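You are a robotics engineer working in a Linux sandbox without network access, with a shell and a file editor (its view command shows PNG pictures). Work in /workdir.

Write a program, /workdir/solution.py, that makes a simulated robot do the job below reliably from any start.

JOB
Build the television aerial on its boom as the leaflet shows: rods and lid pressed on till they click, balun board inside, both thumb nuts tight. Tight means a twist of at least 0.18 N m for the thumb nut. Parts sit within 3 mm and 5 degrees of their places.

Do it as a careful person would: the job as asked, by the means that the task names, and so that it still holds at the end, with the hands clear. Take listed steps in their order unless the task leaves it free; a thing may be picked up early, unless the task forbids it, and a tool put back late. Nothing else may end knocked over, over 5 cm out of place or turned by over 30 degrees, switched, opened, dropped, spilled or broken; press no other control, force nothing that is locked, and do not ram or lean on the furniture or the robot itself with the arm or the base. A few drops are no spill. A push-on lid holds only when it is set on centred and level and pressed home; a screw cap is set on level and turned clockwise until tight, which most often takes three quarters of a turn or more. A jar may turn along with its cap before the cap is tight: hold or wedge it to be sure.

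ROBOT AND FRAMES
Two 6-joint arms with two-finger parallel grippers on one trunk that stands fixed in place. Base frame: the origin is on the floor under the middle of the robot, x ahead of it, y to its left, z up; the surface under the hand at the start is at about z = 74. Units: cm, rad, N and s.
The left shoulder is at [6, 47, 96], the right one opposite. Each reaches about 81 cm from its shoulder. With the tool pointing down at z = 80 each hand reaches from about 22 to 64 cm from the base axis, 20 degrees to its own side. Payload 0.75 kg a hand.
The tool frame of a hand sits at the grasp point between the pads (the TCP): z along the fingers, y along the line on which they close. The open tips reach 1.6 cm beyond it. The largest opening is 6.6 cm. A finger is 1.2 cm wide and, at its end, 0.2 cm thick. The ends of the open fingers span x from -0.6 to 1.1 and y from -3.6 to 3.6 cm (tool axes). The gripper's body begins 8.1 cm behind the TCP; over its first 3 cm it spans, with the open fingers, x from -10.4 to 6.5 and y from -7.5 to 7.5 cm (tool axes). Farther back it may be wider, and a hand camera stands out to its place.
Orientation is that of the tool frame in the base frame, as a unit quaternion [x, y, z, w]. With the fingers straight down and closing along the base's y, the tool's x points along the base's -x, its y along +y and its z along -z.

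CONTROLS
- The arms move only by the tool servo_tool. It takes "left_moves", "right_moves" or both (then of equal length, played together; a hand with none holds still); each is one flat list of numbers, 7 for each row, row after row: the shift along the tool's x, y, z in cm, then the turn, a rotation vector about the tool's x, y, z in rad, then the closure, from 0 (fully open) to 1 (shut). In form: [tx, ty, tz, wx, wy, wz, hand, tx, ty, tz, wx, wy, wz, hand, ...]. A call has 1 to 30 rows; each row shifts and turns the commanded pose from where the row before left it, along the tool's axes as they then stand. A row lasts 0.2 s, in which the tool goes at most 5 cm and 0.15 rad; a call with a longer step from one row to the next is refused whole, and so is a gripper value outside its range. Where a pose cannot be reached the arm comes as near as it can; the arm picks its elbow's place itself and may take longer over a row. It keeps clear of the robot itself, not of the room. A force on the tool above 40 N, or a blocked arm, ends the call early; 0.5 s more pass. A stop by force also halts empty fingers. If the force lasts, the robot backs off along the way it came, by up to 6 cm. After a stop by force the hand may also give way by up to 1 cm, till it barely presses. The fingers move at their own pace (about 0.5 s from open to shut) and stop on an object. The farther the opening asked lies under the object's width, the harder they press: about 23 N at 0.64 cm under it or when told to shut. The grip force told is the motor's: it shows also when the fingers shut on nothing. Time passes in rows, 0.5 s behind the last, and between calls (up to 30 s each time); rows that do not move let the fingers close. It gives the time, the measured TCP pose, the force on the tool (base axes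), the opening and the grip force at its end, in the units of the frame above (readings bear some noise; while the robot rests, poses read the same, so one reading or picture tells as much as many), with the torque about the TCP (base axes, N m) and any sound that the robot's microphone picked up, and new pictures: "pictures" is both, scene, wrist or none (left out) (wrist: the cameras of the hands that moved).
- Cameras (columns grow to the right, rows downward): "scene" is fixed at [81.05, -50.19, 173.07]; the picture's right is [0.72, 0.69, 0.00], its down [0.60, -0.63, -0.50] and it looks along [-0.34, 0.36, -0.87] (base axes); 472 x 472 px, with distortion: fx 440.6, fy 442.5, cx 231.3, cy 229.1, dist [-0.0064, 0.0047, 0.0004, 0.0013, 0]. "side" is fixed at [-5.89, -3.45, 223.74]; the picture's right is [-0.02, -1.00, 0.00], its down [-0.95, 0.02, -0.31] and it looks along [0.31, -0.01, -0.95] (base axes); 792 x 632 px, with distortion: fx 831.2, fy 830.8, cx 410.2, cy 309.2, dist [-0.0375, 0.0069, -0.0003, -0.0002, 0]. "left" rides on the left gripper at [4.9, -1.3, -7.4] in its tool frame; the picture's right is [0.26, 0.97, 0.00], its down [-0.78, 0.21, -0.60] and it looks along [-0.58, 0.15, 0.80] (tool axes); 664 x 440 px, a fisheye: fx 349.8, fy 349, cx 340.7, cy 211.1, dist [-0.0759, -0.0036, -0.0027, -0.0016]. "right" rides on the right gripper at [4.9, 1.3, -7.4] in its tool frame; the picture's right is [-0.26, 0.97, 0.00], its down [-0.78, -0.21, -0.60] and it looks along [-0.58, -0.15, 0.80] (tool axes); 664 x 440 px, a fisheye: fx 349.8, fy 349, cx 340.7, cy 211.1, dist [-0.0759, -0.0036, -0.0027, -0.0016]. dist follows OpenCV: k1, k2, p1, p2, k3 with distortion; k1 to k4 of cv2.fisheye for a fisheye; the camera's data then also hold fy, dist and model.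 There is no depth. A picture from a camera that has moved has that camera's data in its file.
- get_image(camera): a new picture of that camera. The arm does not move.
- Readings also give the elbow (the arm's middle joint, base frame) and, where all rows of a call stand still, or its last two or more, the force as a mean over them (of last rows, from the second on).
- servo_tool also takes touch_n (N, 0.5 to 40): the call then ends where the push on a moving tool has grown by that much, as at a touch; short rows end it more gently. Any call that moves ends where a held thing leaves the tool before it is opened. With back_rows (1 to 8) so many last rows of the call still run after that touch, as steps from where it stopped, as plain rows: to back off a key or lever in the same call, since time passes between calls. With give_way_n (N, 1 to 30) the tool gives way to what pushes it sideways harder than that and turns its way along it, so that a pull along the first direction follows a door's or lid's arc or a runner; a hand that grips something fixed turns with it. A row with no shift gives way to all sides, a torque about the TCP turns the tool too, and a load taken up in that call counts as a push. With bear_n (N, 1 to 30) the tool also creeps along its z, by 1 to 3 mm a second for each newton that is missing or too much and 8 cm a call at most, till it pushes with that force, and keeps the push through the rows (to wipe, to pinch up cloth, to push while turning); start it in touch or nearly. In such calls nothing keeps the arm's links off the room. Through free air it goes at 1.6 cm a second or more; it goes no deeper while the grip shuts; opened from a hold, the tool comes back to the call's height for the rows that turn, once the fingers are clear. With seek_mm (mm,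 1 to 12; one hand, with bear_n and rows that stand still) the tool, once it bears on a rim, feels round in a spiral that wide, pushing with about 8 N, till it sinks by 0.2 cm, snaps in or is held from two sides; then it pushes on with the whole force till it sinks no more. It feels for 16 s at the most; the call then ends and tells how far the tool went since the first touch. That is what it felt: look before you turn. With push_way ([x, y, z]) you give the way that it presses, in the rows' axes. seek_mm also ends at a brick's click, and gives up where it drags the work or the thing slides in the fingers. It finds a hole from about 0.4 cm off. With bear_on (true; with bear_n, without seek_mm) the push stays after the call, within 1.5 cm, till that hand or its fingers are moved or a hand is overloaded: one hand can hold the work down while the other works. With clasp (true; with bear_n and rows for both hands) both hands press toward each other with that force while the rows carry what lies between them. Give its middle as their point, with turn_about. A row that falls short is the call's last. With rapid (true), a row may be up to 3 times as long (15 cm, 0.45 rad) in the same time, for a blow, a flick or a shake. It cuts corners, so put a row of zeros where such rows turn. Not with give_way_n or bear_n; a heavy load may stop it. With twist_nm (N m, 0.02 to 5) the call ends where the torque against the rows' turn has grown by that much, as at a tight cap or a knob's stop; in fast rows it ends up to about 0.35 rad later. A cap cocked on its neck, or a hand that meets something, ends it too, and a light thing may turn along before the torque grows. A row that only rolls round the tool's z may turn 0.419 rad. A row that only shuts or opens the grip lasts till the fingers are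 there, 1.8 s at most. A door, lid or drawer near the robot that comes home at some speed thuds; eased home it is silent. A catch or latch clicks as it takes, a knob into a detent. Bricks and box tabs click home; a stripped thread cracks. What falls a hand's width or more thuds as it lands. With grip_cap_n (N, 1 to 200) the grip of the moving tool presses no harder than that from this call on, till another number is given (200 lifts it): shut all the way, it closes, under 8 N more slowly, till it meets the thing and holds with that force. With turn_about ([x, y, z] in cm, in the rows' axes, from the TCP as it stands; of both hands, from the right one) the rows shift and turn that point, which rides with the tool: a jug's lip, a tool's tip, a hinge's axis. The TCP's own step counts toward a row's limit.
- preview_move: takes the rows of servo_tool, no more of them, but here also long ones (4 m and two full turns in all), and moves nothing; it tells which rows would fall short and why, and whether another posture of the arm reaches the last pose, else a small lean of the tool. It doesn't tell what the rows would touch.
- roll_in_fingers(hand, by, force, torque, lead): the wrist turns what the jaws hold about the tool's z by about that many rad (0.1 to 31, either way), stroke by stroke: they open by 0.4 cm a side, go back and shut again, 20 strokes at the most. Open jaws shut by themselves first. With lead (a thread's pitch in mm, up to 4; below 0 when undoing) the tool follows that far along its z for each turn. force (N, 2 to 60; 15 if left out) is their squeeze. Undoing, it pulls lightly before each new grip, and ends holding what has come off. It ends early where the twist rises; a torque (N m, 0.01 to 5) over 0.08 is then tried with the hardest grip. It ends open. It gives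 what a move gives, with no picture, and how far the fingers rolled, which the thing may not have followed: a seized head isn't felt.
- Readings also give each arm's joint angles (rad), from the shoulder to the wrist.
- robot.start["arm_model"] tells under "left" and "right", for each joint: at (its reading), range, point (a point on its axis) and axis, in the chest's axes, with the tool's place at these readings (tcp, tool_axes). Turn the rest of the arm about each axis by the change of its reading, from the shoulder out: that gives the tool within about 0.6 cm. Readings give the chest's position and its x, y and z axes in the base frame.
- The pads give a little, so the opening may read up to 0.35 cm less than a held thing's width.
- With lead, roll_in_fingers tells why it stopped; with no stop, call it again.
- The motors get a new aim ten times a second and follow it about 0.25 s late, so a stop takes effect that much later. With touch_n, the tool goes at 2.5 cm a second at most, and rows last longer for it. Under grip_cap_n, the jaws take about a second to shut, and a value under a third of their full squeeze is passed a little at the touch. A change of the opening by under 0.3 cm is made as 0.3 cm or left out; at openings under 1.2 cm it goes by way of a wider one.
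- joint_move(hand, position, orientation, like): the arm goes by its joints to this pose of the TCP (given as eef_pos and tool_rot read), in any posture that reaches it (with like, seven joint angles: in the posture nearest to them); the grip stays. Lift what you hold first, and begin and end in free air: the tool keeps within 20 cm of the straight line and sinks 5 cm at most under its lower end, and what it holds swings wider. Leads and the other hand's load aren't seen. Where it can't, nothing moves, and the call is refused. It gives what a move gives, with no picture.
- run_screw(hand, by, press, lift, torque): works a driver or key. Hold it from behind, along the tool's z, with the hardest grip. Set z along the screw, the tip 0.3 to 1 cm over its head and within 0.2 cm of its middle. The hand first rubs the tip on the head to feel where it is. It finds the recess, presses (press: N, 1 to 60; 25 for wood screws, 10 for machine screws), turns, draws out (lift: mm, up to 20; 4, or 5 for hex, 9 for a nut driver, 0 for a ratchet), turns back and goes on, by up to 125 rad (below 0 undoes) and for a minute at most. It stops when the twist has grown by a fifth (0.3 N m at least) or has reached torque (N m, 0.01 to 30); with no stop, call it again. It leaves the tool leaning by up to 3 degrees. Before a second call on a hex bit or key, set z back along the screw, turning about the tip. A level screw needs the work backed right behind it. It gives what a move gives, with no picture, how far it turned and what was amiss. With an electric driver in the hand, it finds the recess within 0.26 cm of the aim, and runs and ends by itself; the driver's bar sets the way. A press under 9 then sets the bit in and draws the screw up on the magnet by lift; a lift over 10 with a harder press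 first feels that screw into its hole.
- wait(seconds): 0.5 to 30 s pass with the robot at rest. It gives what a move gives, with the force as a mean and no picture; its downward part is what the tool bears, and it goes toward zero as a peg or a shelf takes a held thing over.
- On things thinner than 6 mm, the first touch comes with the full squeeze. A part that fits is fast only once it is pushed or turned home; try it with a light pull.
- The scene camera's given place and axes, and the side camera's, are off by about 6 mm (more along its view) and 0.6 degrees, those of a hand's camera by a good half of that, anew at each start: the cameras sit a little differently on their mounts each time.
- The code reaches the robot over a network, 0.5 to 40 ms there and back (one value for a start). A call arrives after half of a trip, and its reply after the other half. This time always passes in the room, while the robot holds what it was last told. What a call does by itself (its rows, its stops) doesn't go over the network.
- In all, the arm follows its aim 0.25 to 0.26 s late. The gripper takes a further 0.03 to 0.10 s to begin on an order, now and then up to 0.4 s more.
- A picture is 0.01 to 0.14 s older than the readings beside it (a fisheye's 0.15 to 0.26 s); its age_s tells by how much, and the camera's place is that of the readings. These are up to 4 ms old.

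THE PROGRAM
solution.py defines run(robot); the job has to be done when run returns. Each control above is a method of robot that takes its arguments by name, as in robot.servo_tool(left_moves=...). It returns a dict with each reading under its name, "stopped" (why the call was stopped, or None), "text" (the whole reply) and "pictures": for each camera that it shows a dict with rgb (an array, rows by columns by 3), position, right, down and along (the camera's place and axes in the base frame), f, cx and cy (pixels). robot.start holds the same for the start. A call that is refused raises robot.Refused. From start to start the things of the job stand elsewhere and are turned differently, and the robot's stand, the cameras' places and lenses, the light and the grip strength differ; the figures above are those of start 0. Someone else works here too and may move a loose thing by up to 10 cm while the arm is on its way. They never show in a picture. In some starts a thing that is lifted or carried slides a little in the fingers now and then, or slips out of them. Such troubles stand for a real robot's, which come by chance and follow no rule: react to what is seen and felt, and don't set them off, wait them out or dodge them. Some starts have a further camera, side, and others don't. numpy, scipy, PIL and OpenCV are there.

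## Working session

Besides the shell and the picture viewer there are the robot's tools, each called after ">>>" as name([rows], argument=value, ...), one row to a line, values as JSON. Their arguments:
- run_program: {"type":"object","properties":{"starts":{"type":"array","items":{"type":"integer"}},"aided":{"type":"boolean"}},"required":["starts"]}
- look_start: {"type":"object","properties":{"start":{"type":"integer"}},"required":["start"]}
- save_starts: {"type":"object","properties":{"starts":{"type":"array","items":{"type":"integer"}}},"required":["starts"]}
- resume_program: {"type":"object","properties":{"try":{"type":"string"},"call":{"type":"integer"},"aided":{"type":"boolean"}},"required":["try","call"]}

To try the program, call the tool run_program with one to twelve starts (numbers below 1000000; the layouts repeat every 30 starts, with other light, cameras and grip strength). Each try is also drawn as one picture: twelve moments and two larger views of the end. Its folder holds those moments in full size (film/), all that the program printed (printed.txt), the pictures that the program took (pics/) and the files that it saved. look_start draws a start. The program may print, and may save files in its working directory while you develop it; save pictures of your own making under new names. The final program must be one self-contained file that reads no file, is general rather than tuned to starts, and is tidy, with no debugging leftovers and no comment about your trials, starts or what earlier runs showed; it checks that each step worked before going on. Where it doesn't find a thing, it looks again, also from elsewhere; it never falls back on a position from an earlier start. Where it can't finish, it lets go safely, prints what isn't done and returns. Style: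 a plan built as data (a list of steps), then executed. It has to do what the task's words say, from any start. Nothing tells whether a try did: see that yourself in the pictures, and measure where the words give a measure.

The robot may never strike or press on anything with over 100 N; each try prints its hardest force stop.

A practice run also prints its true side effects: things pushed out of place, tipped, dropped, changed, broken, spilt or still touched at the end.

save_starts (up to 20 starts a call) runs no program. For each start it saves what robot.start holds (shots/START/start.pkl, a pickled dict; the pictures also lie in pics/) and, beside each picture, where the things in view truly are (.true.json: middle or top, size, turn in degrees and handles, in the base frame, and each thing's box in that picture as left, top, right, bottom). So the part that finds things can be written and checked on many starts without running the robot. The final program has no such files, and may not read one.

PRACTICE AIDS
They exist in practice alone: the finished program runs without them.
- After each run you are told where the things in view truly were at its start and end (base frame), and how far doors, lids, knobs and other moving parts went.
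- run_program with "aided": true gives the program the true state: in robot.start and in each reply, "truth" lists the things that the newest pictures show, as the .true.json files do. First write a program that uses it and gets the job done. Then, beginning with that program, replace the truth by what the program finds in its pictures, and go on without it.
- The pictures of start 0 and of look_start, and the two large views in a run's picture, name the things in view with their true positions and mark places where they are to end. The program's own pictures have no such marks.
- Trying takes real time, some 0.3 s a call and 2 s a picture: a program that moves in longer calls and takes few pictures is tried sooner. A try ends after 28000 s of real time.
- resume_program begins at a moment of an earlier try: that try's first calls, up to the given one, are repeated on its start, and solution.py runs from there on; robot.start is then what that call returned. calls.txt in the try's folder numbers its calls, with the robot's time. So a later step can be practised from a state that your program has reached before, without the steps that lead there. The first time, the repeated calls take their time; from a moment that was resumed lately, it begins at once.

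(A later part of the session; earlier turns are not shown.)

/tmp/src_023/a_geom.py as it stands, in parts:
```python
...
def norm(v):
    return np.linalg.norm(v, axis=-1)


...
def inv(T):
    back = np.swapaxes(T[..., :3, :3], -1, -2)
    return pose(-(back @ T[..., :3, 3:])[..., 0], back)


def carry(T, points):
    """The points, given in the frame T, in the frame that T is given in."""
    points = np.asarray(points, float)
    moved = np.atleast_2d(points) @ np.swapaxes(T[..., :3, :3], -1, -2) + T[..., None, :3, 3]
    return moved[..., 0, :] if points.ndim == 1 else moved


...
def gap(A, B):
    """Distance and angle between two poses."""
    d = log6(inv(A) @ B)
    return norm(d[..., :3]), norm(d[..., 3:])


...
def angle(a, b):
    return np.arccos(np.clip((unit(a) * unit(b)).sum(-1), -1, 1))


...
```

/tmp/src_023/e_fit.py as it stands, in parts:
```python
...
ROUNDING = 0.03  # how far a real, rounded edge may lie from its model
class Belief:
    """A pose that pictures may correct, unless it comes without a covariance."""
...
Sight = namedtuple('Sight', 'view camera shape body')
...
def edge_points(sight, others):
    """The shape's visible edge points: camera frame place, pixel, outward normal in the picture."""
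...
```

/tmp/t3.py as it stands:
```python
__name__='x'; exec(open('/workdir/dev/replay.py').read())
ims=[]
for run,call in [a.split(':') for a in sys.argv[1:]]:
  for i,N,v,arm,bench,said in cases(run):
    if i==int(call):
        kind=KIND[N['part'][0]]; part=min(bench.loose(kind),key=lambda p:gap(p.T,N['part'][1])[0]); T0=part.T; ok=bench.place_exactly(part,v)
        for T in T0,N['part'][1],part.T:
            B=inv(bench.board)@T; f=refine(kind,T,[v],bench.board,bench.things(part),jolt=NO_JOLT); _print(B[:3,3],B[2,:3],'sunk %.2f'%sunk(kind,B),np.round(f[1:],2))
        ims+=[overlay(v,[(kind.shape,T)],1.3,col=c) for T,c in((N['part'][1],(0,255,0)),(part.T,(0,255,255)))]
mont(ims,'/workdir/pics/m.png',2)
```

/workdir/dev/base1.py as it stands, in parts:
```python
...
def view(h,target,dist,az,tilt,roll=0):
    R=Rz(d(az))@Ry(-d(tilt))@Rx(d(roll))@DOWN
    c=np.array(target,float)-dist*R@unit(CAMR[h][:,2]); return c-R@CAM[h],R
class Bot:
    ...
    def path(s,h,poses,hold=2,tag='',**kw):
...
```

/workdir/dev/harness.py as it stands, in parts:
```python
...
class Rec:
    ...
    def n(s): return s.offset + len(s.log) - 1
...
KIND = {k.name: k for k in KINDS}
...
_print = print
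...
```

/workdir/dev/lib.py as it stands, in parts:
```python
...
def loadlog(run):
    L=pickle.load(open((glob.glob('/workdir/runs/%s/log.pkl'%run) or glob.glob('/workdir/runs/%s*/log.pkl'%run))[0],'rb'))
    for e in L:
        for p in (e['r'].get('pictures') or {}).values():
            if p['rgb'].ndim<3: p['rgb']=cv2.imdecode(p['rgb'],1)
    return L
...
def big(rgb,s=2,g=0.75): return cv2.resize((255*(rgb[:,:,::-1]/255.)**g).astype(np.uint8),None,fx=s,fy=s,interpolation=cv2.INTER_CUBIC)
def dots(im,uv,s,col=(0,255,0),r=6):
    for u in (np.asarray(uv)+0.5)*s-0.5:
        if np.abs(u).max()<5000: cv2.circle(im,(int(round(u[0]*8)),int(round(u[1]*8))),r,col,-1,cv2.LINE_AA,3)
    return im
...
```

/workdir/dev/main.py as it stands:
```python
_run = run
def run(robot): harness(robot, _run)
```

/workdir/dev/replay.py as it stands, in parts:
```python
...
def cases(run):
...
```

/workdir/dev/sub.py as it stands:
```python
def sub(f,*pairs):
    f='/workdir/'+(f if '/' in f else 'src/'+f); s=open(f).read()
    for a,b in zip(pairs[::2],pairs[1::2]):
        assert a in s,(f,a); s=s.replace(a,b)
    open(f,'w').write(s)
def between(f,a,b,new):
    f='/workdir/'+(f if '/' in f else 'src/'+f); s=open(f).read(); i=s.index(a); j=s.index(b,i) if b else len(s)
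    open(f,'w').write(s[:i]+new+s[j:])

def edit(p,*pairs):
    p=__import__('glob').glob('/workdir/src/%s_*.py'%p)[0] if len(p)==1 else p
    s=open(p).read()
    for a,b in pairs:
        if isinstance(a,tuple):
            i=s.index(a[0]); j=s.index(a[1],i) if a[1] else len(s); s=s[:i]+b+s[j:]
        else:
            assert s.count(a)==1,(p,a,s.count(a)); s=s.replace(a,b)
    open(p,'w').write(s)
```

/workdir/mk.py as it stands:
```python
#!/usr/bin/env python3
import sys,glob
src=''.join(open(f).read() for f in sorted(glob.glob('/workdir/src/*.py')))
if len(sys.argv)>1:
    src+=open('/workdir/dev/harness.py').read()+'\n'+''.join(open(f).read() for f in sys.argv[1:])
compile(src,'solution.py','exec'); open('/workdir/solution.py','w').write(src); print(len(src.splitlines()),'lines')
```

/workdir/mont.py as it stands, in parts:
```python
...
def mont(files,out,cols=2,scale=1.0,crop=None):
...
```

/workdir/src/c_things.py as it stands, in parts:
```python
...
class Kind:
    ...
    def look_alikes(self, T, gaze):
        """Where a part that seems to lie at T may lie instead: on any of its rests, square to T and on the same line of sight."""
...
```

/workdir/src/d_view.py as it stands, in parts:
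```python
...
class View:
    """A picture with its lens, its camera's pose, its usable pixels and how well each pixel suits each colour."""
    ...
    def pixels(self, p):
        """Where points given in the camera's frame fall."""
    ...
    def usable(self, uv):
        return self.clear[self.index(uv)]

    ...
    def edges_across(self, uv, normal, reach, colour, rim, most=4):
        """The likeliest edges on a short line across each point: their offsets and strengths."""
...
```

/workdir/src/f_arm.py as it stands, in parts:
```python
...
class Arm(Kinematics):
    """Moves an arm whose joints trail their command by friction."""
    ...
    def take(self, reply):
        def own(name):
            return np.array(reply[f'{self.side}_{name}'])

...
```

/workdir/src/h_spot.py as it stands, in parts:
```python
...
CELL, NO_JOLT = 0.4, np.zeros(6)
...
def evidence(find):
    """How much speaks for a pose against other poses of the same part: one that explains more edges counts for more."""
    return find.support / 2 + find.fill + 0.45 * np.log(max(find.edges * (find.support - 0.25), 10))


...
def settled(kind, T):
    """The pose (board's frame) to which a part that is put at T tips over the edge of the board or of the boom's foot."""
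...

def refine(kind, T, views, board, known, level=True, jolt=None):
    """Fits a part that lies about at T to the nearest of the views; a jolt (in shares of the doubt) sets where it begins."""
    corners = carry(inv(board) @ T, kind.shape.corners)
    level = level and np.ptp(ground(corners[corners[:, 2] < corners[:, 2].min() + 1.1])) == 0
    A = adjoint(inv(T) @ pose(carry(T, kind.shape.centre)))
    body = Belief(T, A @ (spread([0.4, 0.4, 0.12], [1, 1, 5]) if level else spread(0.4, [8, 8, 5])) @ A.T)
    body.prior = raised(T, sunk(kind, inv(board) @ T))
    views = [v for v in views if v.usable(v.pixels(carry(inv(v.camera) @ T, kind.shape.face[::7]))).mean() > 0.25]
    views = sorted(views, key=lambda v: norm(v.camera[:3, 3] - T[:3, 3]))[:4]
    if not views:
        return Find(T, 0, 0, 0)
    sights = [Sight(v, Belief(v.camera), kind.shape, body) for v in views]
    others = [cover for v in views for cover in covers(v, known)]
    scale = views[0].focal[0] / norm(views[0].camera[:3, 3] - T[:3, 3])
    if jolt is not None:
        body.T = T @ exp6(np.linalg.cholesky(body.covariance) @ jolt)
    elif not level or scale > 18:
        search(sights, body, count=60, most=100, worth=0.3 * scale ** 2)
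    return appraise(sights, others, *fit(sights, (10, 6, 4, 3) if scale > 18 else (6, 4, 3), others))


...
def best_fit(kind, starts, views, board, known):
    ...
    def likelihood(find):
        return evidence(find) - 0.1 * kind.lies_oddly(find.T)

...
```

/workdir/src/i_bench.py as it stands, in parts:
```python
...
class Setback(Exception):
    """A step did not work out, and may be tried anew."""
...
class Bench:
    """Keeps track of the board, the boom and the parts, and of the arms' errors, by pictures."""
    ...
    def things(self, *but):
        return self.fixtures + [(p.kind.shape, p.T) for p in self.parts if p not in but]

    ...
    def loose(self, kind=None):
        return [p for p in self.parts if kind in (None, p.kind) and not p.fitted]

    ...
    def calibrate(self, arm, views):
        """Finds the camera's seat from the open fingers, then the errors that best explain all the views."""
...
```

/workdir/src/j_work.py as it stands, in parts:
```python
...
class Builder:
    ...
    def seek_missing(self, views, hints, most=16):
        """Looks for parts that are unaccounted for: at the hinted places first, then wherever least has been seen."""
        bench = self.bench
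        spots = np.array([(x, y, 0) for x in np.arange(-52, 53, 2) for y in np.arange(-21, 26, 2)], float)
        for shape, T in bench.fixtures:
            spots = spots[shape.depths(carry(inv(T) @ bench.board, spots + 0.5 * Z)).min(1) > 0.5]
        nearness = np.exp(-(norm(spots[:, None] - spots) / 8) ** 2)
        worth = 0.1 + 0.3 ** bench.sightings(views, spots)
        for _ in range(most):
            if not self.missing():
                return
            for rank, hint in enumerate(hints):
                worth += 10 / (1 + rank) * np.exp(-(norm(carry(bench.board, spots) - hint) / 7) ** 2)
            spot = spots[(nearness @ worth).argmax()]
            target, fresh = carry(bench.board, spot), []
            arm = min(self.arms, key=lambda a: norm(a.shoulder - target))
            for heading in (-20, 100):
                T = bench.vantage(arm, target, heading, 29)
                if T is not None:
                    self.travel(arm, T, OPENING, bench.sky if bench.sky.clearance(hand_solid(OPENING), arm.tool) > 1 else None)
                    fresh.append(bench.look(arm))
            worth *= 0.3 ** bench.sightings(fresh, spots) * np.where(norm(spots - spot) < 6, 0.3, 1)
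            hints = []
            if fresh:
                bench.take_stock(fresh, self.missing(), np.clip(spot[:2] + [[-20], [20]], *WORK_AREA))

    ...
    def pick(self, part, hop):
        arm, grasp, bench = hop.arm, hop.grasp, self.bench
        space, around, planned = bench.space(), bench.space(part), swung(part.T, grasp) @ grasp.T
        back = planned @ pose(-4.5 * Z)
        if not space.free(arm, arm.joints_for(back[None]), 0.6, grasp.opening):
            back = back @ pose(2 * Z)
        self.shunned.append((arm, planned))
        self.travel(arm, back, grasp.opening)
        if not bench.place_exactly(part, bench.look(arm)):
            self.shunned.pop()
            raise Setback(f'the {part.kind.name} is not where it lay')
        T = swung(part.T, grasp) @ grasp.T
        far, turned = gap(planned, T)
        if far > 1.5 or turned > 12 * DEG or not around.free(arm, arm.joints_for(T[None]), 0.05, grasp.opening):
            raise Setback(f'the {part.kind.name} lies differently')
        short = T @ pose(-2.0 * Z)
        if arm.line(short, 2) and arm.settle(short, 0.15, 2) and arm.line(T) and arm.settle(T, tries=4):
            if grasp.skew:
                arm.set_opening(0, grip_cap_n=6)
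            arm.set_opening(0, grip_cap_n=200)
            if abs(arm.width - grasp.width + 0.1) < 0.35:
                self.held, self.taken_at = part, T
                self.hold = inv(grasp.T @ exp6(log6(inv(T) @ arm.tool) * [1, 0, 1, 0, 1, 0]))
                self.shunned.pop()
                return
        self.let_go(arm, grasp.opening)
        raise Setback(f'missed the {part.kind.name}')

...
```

View /workdir/pics/m.png

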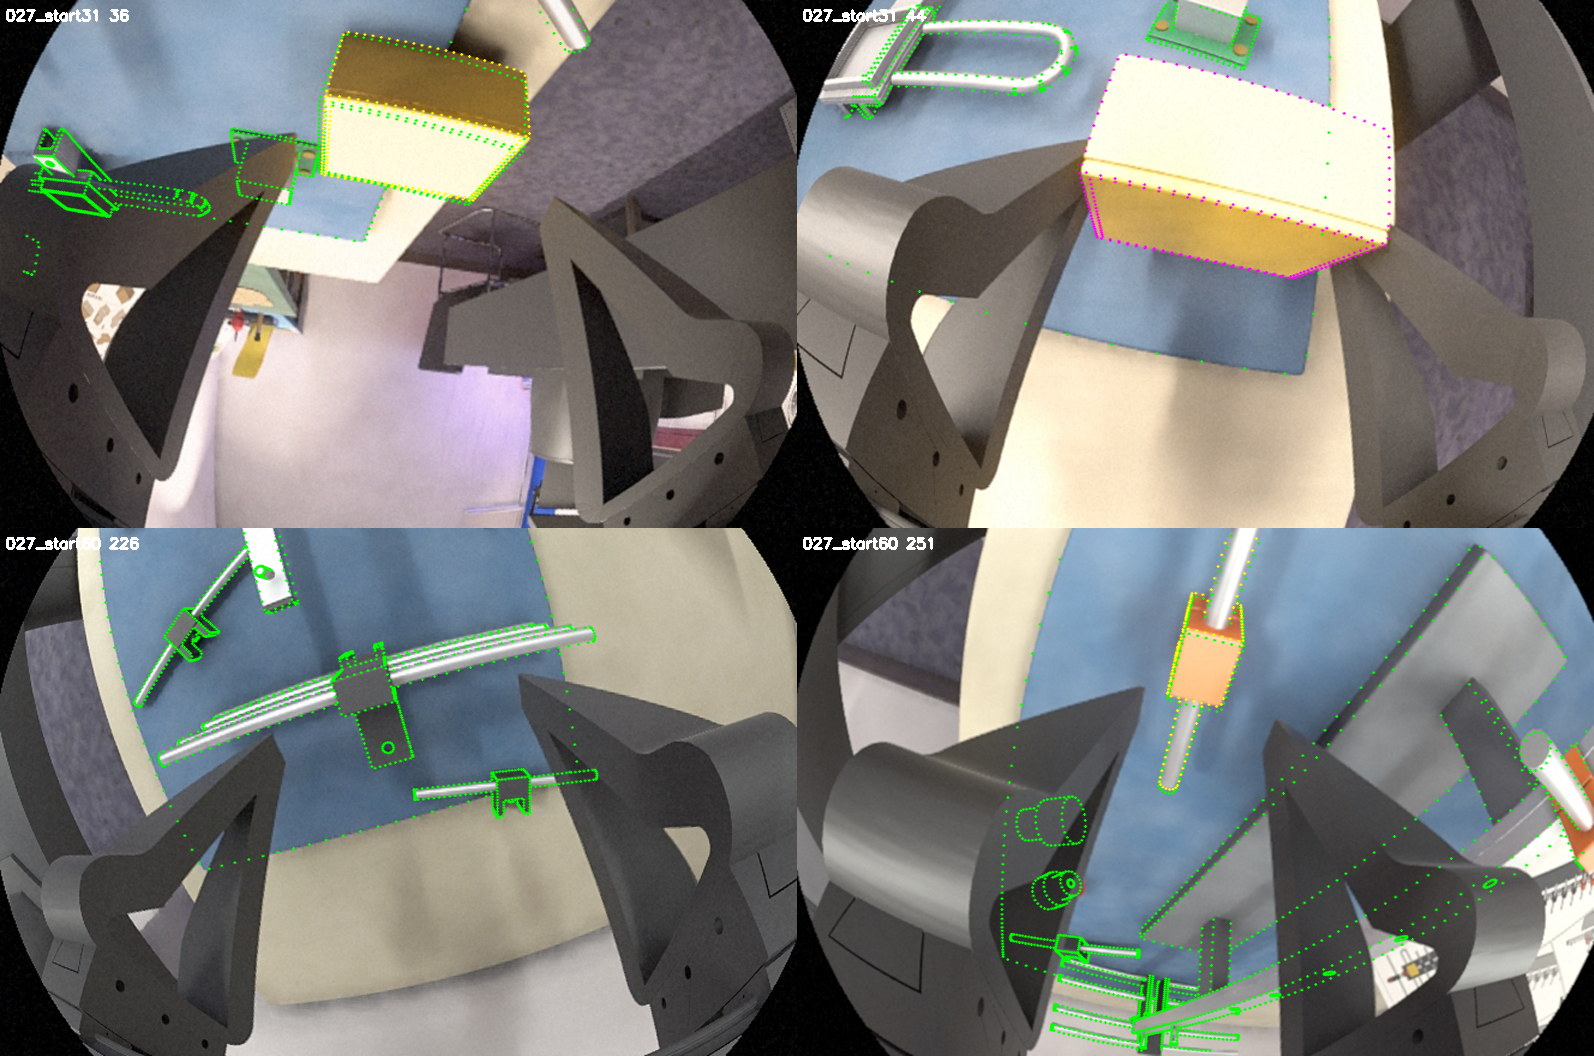

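```bash
cd /workdir && export OMP_NUM_THREADS=1; python3 - <<'E'
import sys; sys.path.append('dev')
from sub import edit
edit('j',('''norm(carry(bench.board, spots) - hint) / 7''','''norm((carry(bench.board, spots) - hint)[:, :2]) / 7'''),
('''            self.shunned.pop()
            raise Setback(f'the {part.kind.name} is not where''','''            raise Setback(f'the {part.kind.name} is not where'''))
edit('h',('''    views = [v for v in views if v.usable(v.pixels(carry(inv(v.camera) @ T, kind.shape.face[::7]))).mean() > 0.25]
    views = sorted(views, key=lambda v: norm(v.camera[:3, 3] - T[:3, 3]))[:4]
''','''    views = sorted((v for v in views if shows(v, kind, T)), key=lambda v: norm(v.camera[:3, 3] - T[:3, 3]))[:4]
'''),
('''def refine(''','''def shows(view, kind, T):
    """Whether enough of a part at T lies in the picture to fit it; from close by, less will do."""
    p = carry(inv(view.camera) @ T, kind.shape.face[::7])
    return view.usable(view.pixels(p)).mean() > (0.1 if norm(p).min() < 16 else 0.25)


def refine('''))
E
cat dev/rests.py; python3 /tmp/t3.py 027_start53:356 027_start53:363 027_start53:370
```

```text
# rests.py RUN... : is the right resting side found, from far and from close?
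__name__='x'; exec(open('/workdir/dev/replay.py').read())
def rest_of(kind,T): return int(np.argmin([min(angle(T[2,:3]*s,r[2,:3]) for s in ([1,1,1],[-1,-1,1])[:min(kind.folds,2)]) for r in kind.rests]))
for run in sys.argv[1:]:
    far=[]
    for i,N,v,arm,bench,said in cases(run):
        key='part' if 'part' in N else 'far' if 'far' in N else None
        if not key or (run=='024_start51' and (72<i<243 or i>345)): continue
        kind=KIND[N[key][0]]; part=min(bench.loose(kind),key=lambda p:gap(p.T,N[key][1])[0]); known=bench.things(part); T0=N[key][1]; r0=rest_of(kind,T0); t=time.time()
        if key=='part': T0=max((refine(kind,T,[v],bench.board,known,jolt=np.zeros(6)) for T in(T0,part.T)),key=evidence).T
        if key=='far':
            far.append(v)
            if len(far)==2:
                at=carry(inv(bench.board),T0[:3,3])[:2]; sure,un=Scan(far,bench.board,at+[[-12],[12]]).parts(kind,1,known); far=[]
                _print(run,i,kind.name,r0,'FAR',[(rest_of(kind,f.T),'%.1f %.0f'%(10*gap(T0,kind.twin(f.T,T0))[0],gap(T0,kind.twin(f.T,T0))[1]/DEG),np.round(f[1:],2).tolist()) for f in sure],'%.1f s'%(time.time()-t),flush=True)
        else:
            out=[]
            for r in range(len(kind.rests)):
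                A=kind.attitudes(kind.rests[r],5); P=bench.board@shifted(A,carry(inv(bench.board)@T0,kind.shape.middle)*[1,1,0]); ax=np.argmax(kind.shape.high-kind.shape.low)
                part.T=T0 if r==r0 else P[np.abs(P[:,:3,ax]@T0[:3,ax]).argmax()]; ok=bench.place_exactly(part,v); d=gap(T0,kind.twin(part.T,T0)); f=refine(kind,part.T,[v],bench.board,known)
                out.append('%s%d %.0f/%.0f %.2f'%('' if ok else 'X',rest_of(kind,part.T),10*d[0],d[1]/DEG,f.support))
            _print(run,i,kind.name,r0,'close',out,'%.1f s'%(time.time()-t),flush=True)
[4.26 8.82 0.8 ] [-1.   -0.01  0.01] sunk 0.00 [ 0.86 62.83  0.92]
[4.26 8.82 0.8 ] [-1.   -0.01  0.01] sunk 0.00 [ 0.86 62.83  0.92]
[4.23 8.72 0.77] [-1.   -0.    0.01] sunk 0.02 [ 0.86 62.81  0.91]
[4.23 8.8  0.84] [-1.    0.01  0.01] sunk 0.00 [ 0.86 58.63  0.94]
[4.23 8.8  0.84] [-1.    0.01  0.01] sunk 0.00 [ 0.86 58.63  0.94]
[4.22 8.76 0.83] [-1.    0.01  0.01] sunk 0.00 [ 0.86 58.62  0.94]
[4.21 8.76 0.9 ] [-1.    0.01  0.01] sunk 0.00 [ 0.84 64.32  0.9 ]
[4.21 8.76 0.9 ] [-1.    0.01  0.01] sunk 0.00 [ 0.84 64.32  0.9 ]
[4.22 8.74 0.82] [-1.    0.01  0.  ] sunk 0.00 [ 0.84 64.25  0.9 ]
```

```bash
cd /workdir && export OMP_NUM_THREADS=1; cat > dev/lids.py <<'E'
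# lids.py KIND RUN... : best fit of each rest in the close looks and the survey
__name__='x'; exec(open('/workdir/dev/replay.py').read())
def rest_of(kind,T): return int(np.argmin([min(angle(T[2,:3]*s,r[2,:3]) for s in ([1,1,1],[-1,-1,1])[:min(kind.folds,2)]) for r in kind.rests]))
kind=KIND[sys.argv[1]]; OUT=[]
def table(tag,T,views,board,known,gaze):
    best={}
    for P in [T]+[board@settled(kind,P) for P in kind.look_alikes(inv(board)@T,gaze@board[:3,:3])]:
        for j in None,NO_JOLT:
            f=refine(kind,refine(kind,P,views,board,known,jolt=j).T,views,board,known,jolt=NO_JOLT); r=rest_of(kind,f.T)
            if r not in best or evidence(f)>evidence(best[r]): best[r]=f
    OUT.append((tag,{r:tuple(f[1:]) for r,f in best.items()}))
    _print(tag,' | '.join('%d: %.2f %3d %.2f e%.2f'%(r,*best[r][1:],evidence(best[r])) for r in sorted(best,key=lambda r:-evidence(best[r]))[:2]),flush=True)
for run in sys.argv[2:]:
    L=loadlog(run)
    if any('calibrated' in n.get('say','') for e in L for n in e['notes']):
        class R: start=L[0]['r']
        arms={s:Arm(R,s) for s in('left','right')}; bench=Bench(R.start['pictures']['scene']); own={s:[] for s in arms}
        for i,e in enumerate(L[1:],1):
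            for s,p in (e['r'].get('pictures') or {}).items():
                if s in arms: arms[s].take(e['r']); v=View(p); v.q,v.opening=arms[s].q,arms[s].width; own[s].append(v)
                else: bench=max(bench,Bench(p),key=lambda b:b.certainty)
            if any('stock' in n.get('say','') for n in e['notes']): break
        for s in arms: bench.calibrate(arms[s],own[s])
        N=next(n for e in L[i:] for n in e['notes'] if 'things' in n); Ts=[T for k,T in N['things'] if k==kind.name]
        if Ts: table(run+' far',Ts[0],own['left']+own['right'],bench.board,bench.fixtures,Z)
    for i,N,v,arm,bench,said in cases(run):
        if 'part' in N and N['part'][0]==kind.name and 'True' in said:
            part=min(bench.loose(kind),key=lambda p:gap(p.T,N['part'][1])[0]); T=N['part'][1]
            table('%s %d was %d'%(run,i,rest_of(kind,T)),T,[v],bench.board,bench.things(part),carry(T,kind.shape.middle)-v.camera[:3,3])
pickle.dump(OUT,open('/tmp/lids_%s.pkl'%sys.argv[2],'wb'))
E
(python3 dev/lids.py lid 027_start31 027_start38 027_start45 027_start53 027_start60 025_start33 025_start36 025_start37 > /tmp/a.txt 2>&1 &
python3 dev/lids.py lid 024_start51 025_start41 023_start43 023_start44 023_start46 023_start47 023_start48 023_start49 > /tmp/b.txt 2>&1; wait); cat /tmp/a.txt /tmp/b.txt
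```

```text
027_start31 far 1: 0.85 112 0.86 e3.17 | 0: 0.92  71 0.85 e3.05
027_start31 36 was 1 0: 0.93 117 0.83 e3.26 | 1: 0.75 184 0.83 e3.24
027_start31 618 was 2 2: 0.65 196 0.90 e3.20 | 0: 0.72 102 0.99 e3.10
027_start31 621 was 2 2: 1.00 117 0.99 e3.51 | 3: 0.71 125 0.82 e3.00
027_start31 633 was 0 0: 1.00 118 0.96 e3.48 | 1: 0.59 202 0.96 e3.16
027_start31 647 was 0 0: 0.99 114 0.99 e3.48 | 1: 0.54 196 0.99 e3.07
027_start38 far 0: 0.95 108 0.92 e3.34 | 1: 0.71 173 0.92 e3.25
027_start38 583 was 0 0: 1.00 125 0.98 e3.53 | 1: 0.67 215 0.98 e3.34
027_start38 594 was 0 0: 0.99 122 0.96 e3.48 | 1: 0.59 208 0.96 e3.17
027_start45 far 0: 0.86 128 0.90 e3.30 | 1: 0.60 207 0.90 e3.14
027_start45 618 was 0 0: 0.99 119 0.95 e3.47 | 1: 0.58 204 0.96 e3.14
027_start45 632 was 0 0: 1.00 123 0.98 e3.51 | 1: 0.59 211 0.98 e3.19
027_start53 far 0: 0.89 173 0.89 e3.46 | 1: 0.55 276 0.89 e3.15
027_start53 607 was 0 0: 1.00 113 0.96 e3.46 | 1: 0.63 188 0.96 e3.20
027_start53 624 was 0 0: 0.99 123 0.98 e3.51 | 1: 0.58 210 0.98 e3.18
027_start60 far 0: 0.92  93 0.88 e3.20 | 1: 0.63 148 0.88 e3.01
027_start60 604 was 0 0: 0.99 120 0.91 e3.43 | 1: 0.69 203 0.90 e3.27
027_start60 618 was 0 0: 1.00  89 0.99 e3.39 | 1: 0.52 173 0.99 e2.98
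025_start33 far 0: 0.88  81 0.76 e2.96 | 1: 0.60 127 0.76 e2.77
025_start33 552 was 0 0: 0.98 118 0.81 e3.32 | 1: 0.64 203 0.81 e3.09
025_start33 565 was 0 0: 1.00 117 0.93 e3.44 | 1: 0.52 176 0.92 e2.92
025_start36 far 0: 0.79 158 0.77 e3.17 | 1: 0.64 251 0.77 e3.16
025_start36 647 was 0 0: 1.00  96 0.91 e3.34 | 1: 0.51 186 0.91 e2.92
025_start36 660 was 0 0: 0.99 119 0.99 e3.50 | 1: 0.58 203 0.99 e3.17
025_start37 far 0: 0.83 158 0.82 e3.27 | 1: 0.57 258 0.81 e3.08
025_start37 604 was 0 0: 1.00  90 0.89 e3.29 | 1: 0.52 173 0.89 e2.88
025_start37 620 was 0 0: 0.99 117 0.97 e3.48 | 1: 0.58 200 0.97 e3.15
024_start51 far 1: 0.59 221 0.70 e2.95 | 0: 0.69 143 0.70 e2.91
025_start41 far 0: 0.93 115 0.89 e3.32 | 1: 0.60 188 0.89 e3.08
025_start41 630 was 0 0: 1.00 115 0.98 e3.49 | 1: 0.68 194 0.98 e3.31
025_start41 643 was 0 0: 0.97 119 0.98 e3.47 | 1: 0.57 202 0.98 e3.15
023_start43 far 0: 0.89 200 0.95 e3.58 | 1: 0.58 263 0.93 e3.23
023_start43 593 was 0 0: 1.00  96 0.99 e3.41 | 1: 0.56 185 0.99 e3.08
023_start43 605 was 0 0: 0.97 122 0.94 e3.44 | 1: 0.56 208 0.94 e3.10
023_start44 far 0: 0.68 186 0.69 e3.00 | 1: 0.56 288 0.69 e2.99
023_start44 584 was 0 0: 0.93 117 0.94 e3.38 | 3: 0.64 173 0.84 e3.07
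023_start44 597 was 0 0: 0.99 115 0.97 e3.47 | 1: 0.58 196 0.96 e3.14
023_start46 far 1: 0.80 277 0.95 e3.61 | 0: 0.91 180 0.95 e3.56
023_start46 544 was 0 0: 0.98 116 0.99 e3.48 | 1: 0.45 195 0.97 e2.84
023_start46 555 was 0 0: 0.98 122 0.93 e3.45 | 1: 0.57 208 0.93 e3.11
023_start47 far 0: 0.94  76 0.90 e3.15 | 1: 0.62 128 0.89 e2.94
023_start47 523 was 0 0: 1.00  95 0.91 e3.33 | 1: 0.52 184 0.91 e2.93
023_start47 538 was 0 0: 0.99 116 0.97 e3.47 | 1: 0.58 197 0.97 e3.15
023_start48 far 0: 0.95  84 0.90 e3.22 | 1: 0.62 138 0.90 e2.99
023_start48 605 was 0 0: 0.99 113 0.96 e3.45 | 1: 0.58 193 0.96 e3.12
023_start48 617 was 0 0: 1.00  94 0.95 e3.37 | 1: 0.50 181 0.95 e2.92
023_start49 far 1: 0.81 272 0.96 e3.63 | 0: 0.91 177 0.96 e3.56
023_start49 610 was 0 0: 0.99 119 0.99 e3.50 | 3: 0.56 134 0.98 e2.93
023_start49 622 was 0 0: 0.99 126 0.98 e3.52 | 1: 0.58 215 0.98 e3.20
```

```bash
cd /workdir && export OMP_NUM_THREADS=1; sed -i 's/return evidence(find) - 0.1 \* kind.lies_oddly(find.T)/return evidence(find) - 0.2 * kind.lies_oddly(find.T)/' src/h_spot.py; grep -n lies_oddly src/*.py; (python3 dev/resurvey.py 027_start31 023_start53 > /tmp/a.txt 2>&1 & python3 dev/rests.py 024_start52 > /tmp/b.txt 2>&1; wait); cat /tmp/a.txt; cut -c1-170 /tmp/b.txt; cat dev/flip.py | head -40
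```

```text
src/c_things.py:149:    def lies_oddly(self, T):
src/h_spot.py:154:        return evidence(find) - 0.2 * kind.lies_oddly(find.T)
027_start31 14 was 14 ['lid 0.1 178'] 10 + 23 s 513 MB
023_start53 14 was 13 ['balun board 88.8 23'] 10 + 26 s 564 MB
024_start52 41 lid 0 close ['0 0/0 1.00', '0 0/0 1.00', '0 0/0 1.00', '0 0/0 1.00'] 5.0 s
024_start52 53 lid 2 FAR [(2, '27.5 179', [0.97, 158.39, 0.89])] 2.5 s
024_start52 55 lid 2 close ['2 0/0 0.98', '2 0/0 0.98', '2 0/0 0.98', '2 0/0 0.98'] 5.9 s
024_start52 70 lid 1 FAR [(0, '23.2 179', [0.96, 122.92, 0.96])] 2.8 s
024_start52 72 lid 1 close ['1 0/0 0.96', '1 0/0 0.96', '1 0/0 0.96', '1 0/0 0.96'] 5.8 s
024_start52 86 lid 1 close ['1 0/0 0.74', '1 0/0 0.78', '1 0/0 0.74', '1 0/0 0.72'] 4.9 s
024_start52 101 lid 3 FAR [(3, '26.2 180', [0.84, 137.13, 0.87])] 1.8 s
024_start52 103 lid 3 close ['3 26/180 0.84', '3 26/180 0.84', '3 26/180 0.84', '3 0/0 1.00'] 4.8 s
024_start52 119 lid 0 FAR [(0, '1.9 0', [0.99, 123.22, 0.9])] 2.8 s
024_start52 121 dipole 0 close ['0 0/0 0.91', '0 0/0 0.90', '0 0/0 0.90'] 4.7 s
024_start52 133 dipole 0 close ['0 0/0 0.78', '0 0/0 0.78', '0 0/0 0.78'] 6.2 s
024_start52 145 dipole 2 close ['2 0/0 0.43', '2 0/0 0.43', '2 0/0 0.43'] 6.2 s
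024_start52 164 dipole 1 FAR [(1, '1.8 1', [0.87, 515.17, 0.9])] 2.7 s
024_start52 166 dipole 1 close ['1 0/0 0.60', '1 0/0 0.60', '1 0/0 0.61'] 5.9 s
024_start52 176 dipole 2 close ['2 0/0 0.85', '2 0/0 0.85', '2 0/0 0.85'] 5.5 s
024_start52 188 dipole 0 FAR [(0, '1.6 1', [0.86, 620.37, 0.9])] 3.7 s
024_start52 191 reflector 0 close ['0 0/0 0.70', '0 0/0 0.70', '0 0/0 0.70', '0 0/0 0.69'] 9.3 s
024_start52 207 reflector 1 FAR [(1, '97.0 180', [0.6, 841.5, 0.85])] 3.7 s
024_start52 209 reflector 1 close ['1 0/0 0.68', '1 0/0 0.68', '1 0/0 0.67', '1 0/0 0.68'] 9.8 s
024_start52 224 reflector 0 FAR [(0, '1.9 1', [0.78, 592.55, 0.95])] 3.6 s
024_start52 226 reflector 0 close ['0 1/0 0.41', '0 0/0 0.43', '0 0/0 0.43', '0 0/0 0.43'] 5.5 s
024_start52 242 reflector 2 FAR [(3, '113.4 179', [0.64, 734.51, 0.84])] 3.6 s
024_start52 244 reflector 2 close ['2 13/4 0.74', '2 13/4 0.74', '2 13/4 0.74', '2 13/4 0.75'] 5.9 s
024_start52 259 reflector 0 FAR [(0, '3.1 0', [0.79, 551.86, 0.99])] 3.4 s
# practice: put parts into odd rests with the planner, take pictures, and bring them back
_pe = Bench.place_exactly
def keep_rest(bench, part, view):
    f = refine(part.kind, part.T, [view], bench.board, bench.things(part)); f = refine(part.kind, f.T, [view], bench.board, bench.things(part))
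    print('  kept', f[1:]); REC.note(part=(part.kind.name, f.T))
    if convincing(f): part.T = part.kind.twin(f.T, part.T)
    return True
def bring(b, part, r):
    kind = part.kind; rest = kind.rests[r]
    for _ in range(7):
        if angle(part.T[2, :3] , rest[2, :3]) < .4 or kind.folds == 2 and angle(part.T[2, :3] * [-1, -1, 1], rest[2, :3]) < .4: return
        sp = b.bench.space(part); P, c = sp.open_places(kind, b.arms, part.T[None, :3, 3], 12); m = angle(P[:, 2, :3], rest[2, :3]) < .1; P, c = P[m], c[m]
        P = P[np.argsort(c + np.random.default_rng(0).random(len(c)))[:60]]
        G = kind.grasps; kind.grasps = [g._replace(lean=60) for g in G]
        ch = plan_harder(b.arms, kind, [End(part.T, sp)], [End(T, sp) for T in P], sp); kind.grasps = G
        if not ch: print('no chain'); return
        try: b.move(part, ch.hops[0])
        except Setback as e:
            print('setback', e)
            if b.held: b.empty_hand(False)
def views(b, part):
    arm = min(b.arms, key=lambda a: norm(a.shoulder - part.T[:3, 3]))
    for h in (-20, 100):
        b.travel(arm, b.bench.vantage(arm, part.T[:3, 3], h, 29), OPENING); b.bench.look(arm); REC.note(far=(part.kind.name, part.T)); print('  far view', part.kind.name)
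def main(robot):
    Bench.place_exactly = keep_rest
    b = Builder(robot, PLAN); b.survey()
    for kind, seq in ((LID, (2, 1, 3, 0)), (DIPOLE, (1, 0)), (REFLECTOR, (1, 0, 2, 0))):
        part = b.bench.loose(kind)[0]
        for r in seq:
            print('BRING', kind.name, r); bring(b, part, r); views(b, part)
    b.park()
def run(robot): harness(robot, main)
```

```bash
cd /workdir && export OMP_NUM_THREADS=1; cp /tmp/b.txt /tmp/b0.txt; python3 dev/rests.py 024_start51 > /tmp/a0.txt 2>&1 & sleep 3; sed -i 's|return find.support / 2 + find.fill + 0.45|return find.support + find.fill + 0.45|' src/h_spot.py; python3 dev/rests.py 024_start52 > /tmp/b.txt 2>&1; wait; python3 dev/rests.py 024_start51 > /tmp/a.txt 2>&1 & python3 /tmp/t3.py 027_start31:618 027_start31:36; python3 dev/bex.py 1 019_start2 019_start10 019_start12 019_start16 | tail -7; wait; for x in a b; do diff <(sed 's/ [0-9.]* s$//' /tmp/${x}0.txt) <(sed 's/ [0-9.]* s$//' /tmp/$x.txt) | cut -c1-150; done
```

```text
[-42.16 -11.99   2.5 ] [-1.  0.  0.] sunk 0.00 [  0.72 117.88   0.9 ]
[-39.76 -12.03   2.4 ] [ 1.   -0.    0.02] sunk 0.00 [  0.65 196.41   0.9 ]
[-42.36 -12.04   2.44] [-1.   -0.   -0.01] sunk 0.00 [  0.72 117.81   0.9 ]
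[-24.86 -16.64   2.69] [-0.02 -0.05 -1.  ] sunk 0.00 [  0.74 184.41   0.83]
[-24.75 -16.78   2.54] [ 0.03  0.   -1.  ] sunk 0.01 [  0.74 184.39   0.83]
[-24.79 -16.77  -0.05] [ 0.02 -0.    1.  ] sunk 0.00 [  0.93 117.04   0.83]
019_start2 856 reflector  [  0.69 278.09   0.91] ['True 2.2 0']
019_start2 894 thumb nut off [ 0.91 49.07  0.75] ['True 2.0 8']
019_start10 394 long rod off [  0.82 121.25   0.58] ['True 2.3 1']
019_start10 674 reflector  [  0.71 271.47   0.89] ['True 3.3 3']
019_start16 65 long rod off [  0.88 100.31   0.67] ['True 3.3 2', 'True 3.3 2', 'True 3.3 2']
019_start16 159 short rod no reference [  0.27 133.53   0.26]
bad 7 of 198 time 0.91
8c8
< 024_start52 103 lid 3 close ['3 26/180 0.84', '3 26/180 0.84', '3 26/180 0.84', '3 0/0 1.00']
---
> 024_start52 103 lid 3 close ['3 0/0 1.00', '3 0/0 1.00', '3 0/0 1.00', '3 0/0 1.00']
19c19
< 024_start52 209 reflector 1 close ['1 0/0 0.68', '1 0/0 0.68', '1 0/0 0.67', '1 0/0 0.68']
---
> 024_start52 209 reflector 1 close ['1 0/0 0.68', '1 0/0 0.66', '1 0/0 0.67', '1 0/0 0.68']
```

```bash
cd /workdir && export OMP_NUM_THREADS=1; cat > /tmp/t7.py <<'E'
__name__='x'; exec(open('/workdir/dev/replay.py').read())
ims=[]
for run,call in [a.split(':') for a in sys.argv[1:]]:
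  for i,N,v,arm,bench,said in cases(run):
    if i==int(call):
        kind=KIND[N['part'][0]]; T=refine(kind,N['part'][1],[v],bench.board,[],jolt=NO_JOLT).T; s=Sight(v,Belief(v.camera),kind.shape,Belief(T))
        index,rim,p,uv,normal,slope,w=edge_points(s,[]); off,st=v.edges_across(uv,normal,3,kind.shape.edge_colour[index],rim); hit=(st*(np.abs(off)<1+ROUNDING*350/norm(p)[:,None])).max(1)>.15
        im=big(v.rgb,4); dots(im,uv[hit],4,(0,255,0),14); dots(im,uv[~hit],4,(255,0,255),14); c=(uv.mean(0)*4).astype(int); im=np.pad(im,((400,400),(400,400),(0,0)))[c[1]:c[1]+800,c[0]:c[0]+800]; ims.append(im.copy())
mont(ims,'/workdir/pics/m.png',2)
E
python3 /tmp/t7.py 027_start31:618 024_start52:86
```

```text
(no output)
```

View /workdir/pics/m.png

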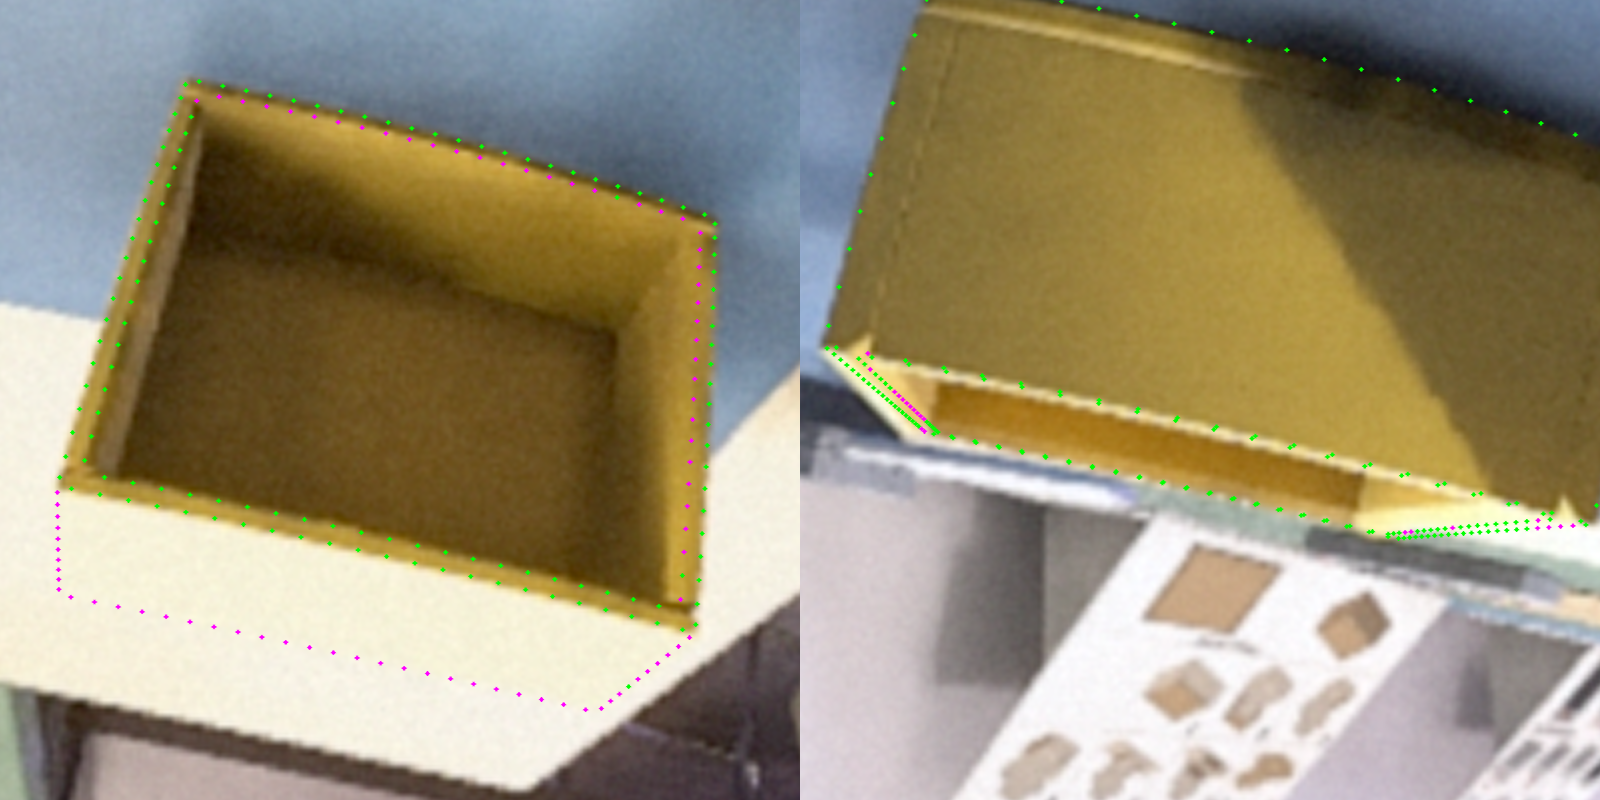

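```bash
cd /workdir && ./mk.py dev/main.py && wc -l solution.py src/*.py
```

```text
2323 lines
  2323 solution.py
   111 src/a_geom.py
   125 src/b_shape.py
   214 src/c_things.py
   148 src/d_view.py
   121 src/e_fit.py
   268 src/f_arm.py
   313 src/g_plan.py
   220 src/h_spot.py
   196 src/i_bench.py
   479 src/j_work.py
    22 src/k_run.py
  4540 total
```

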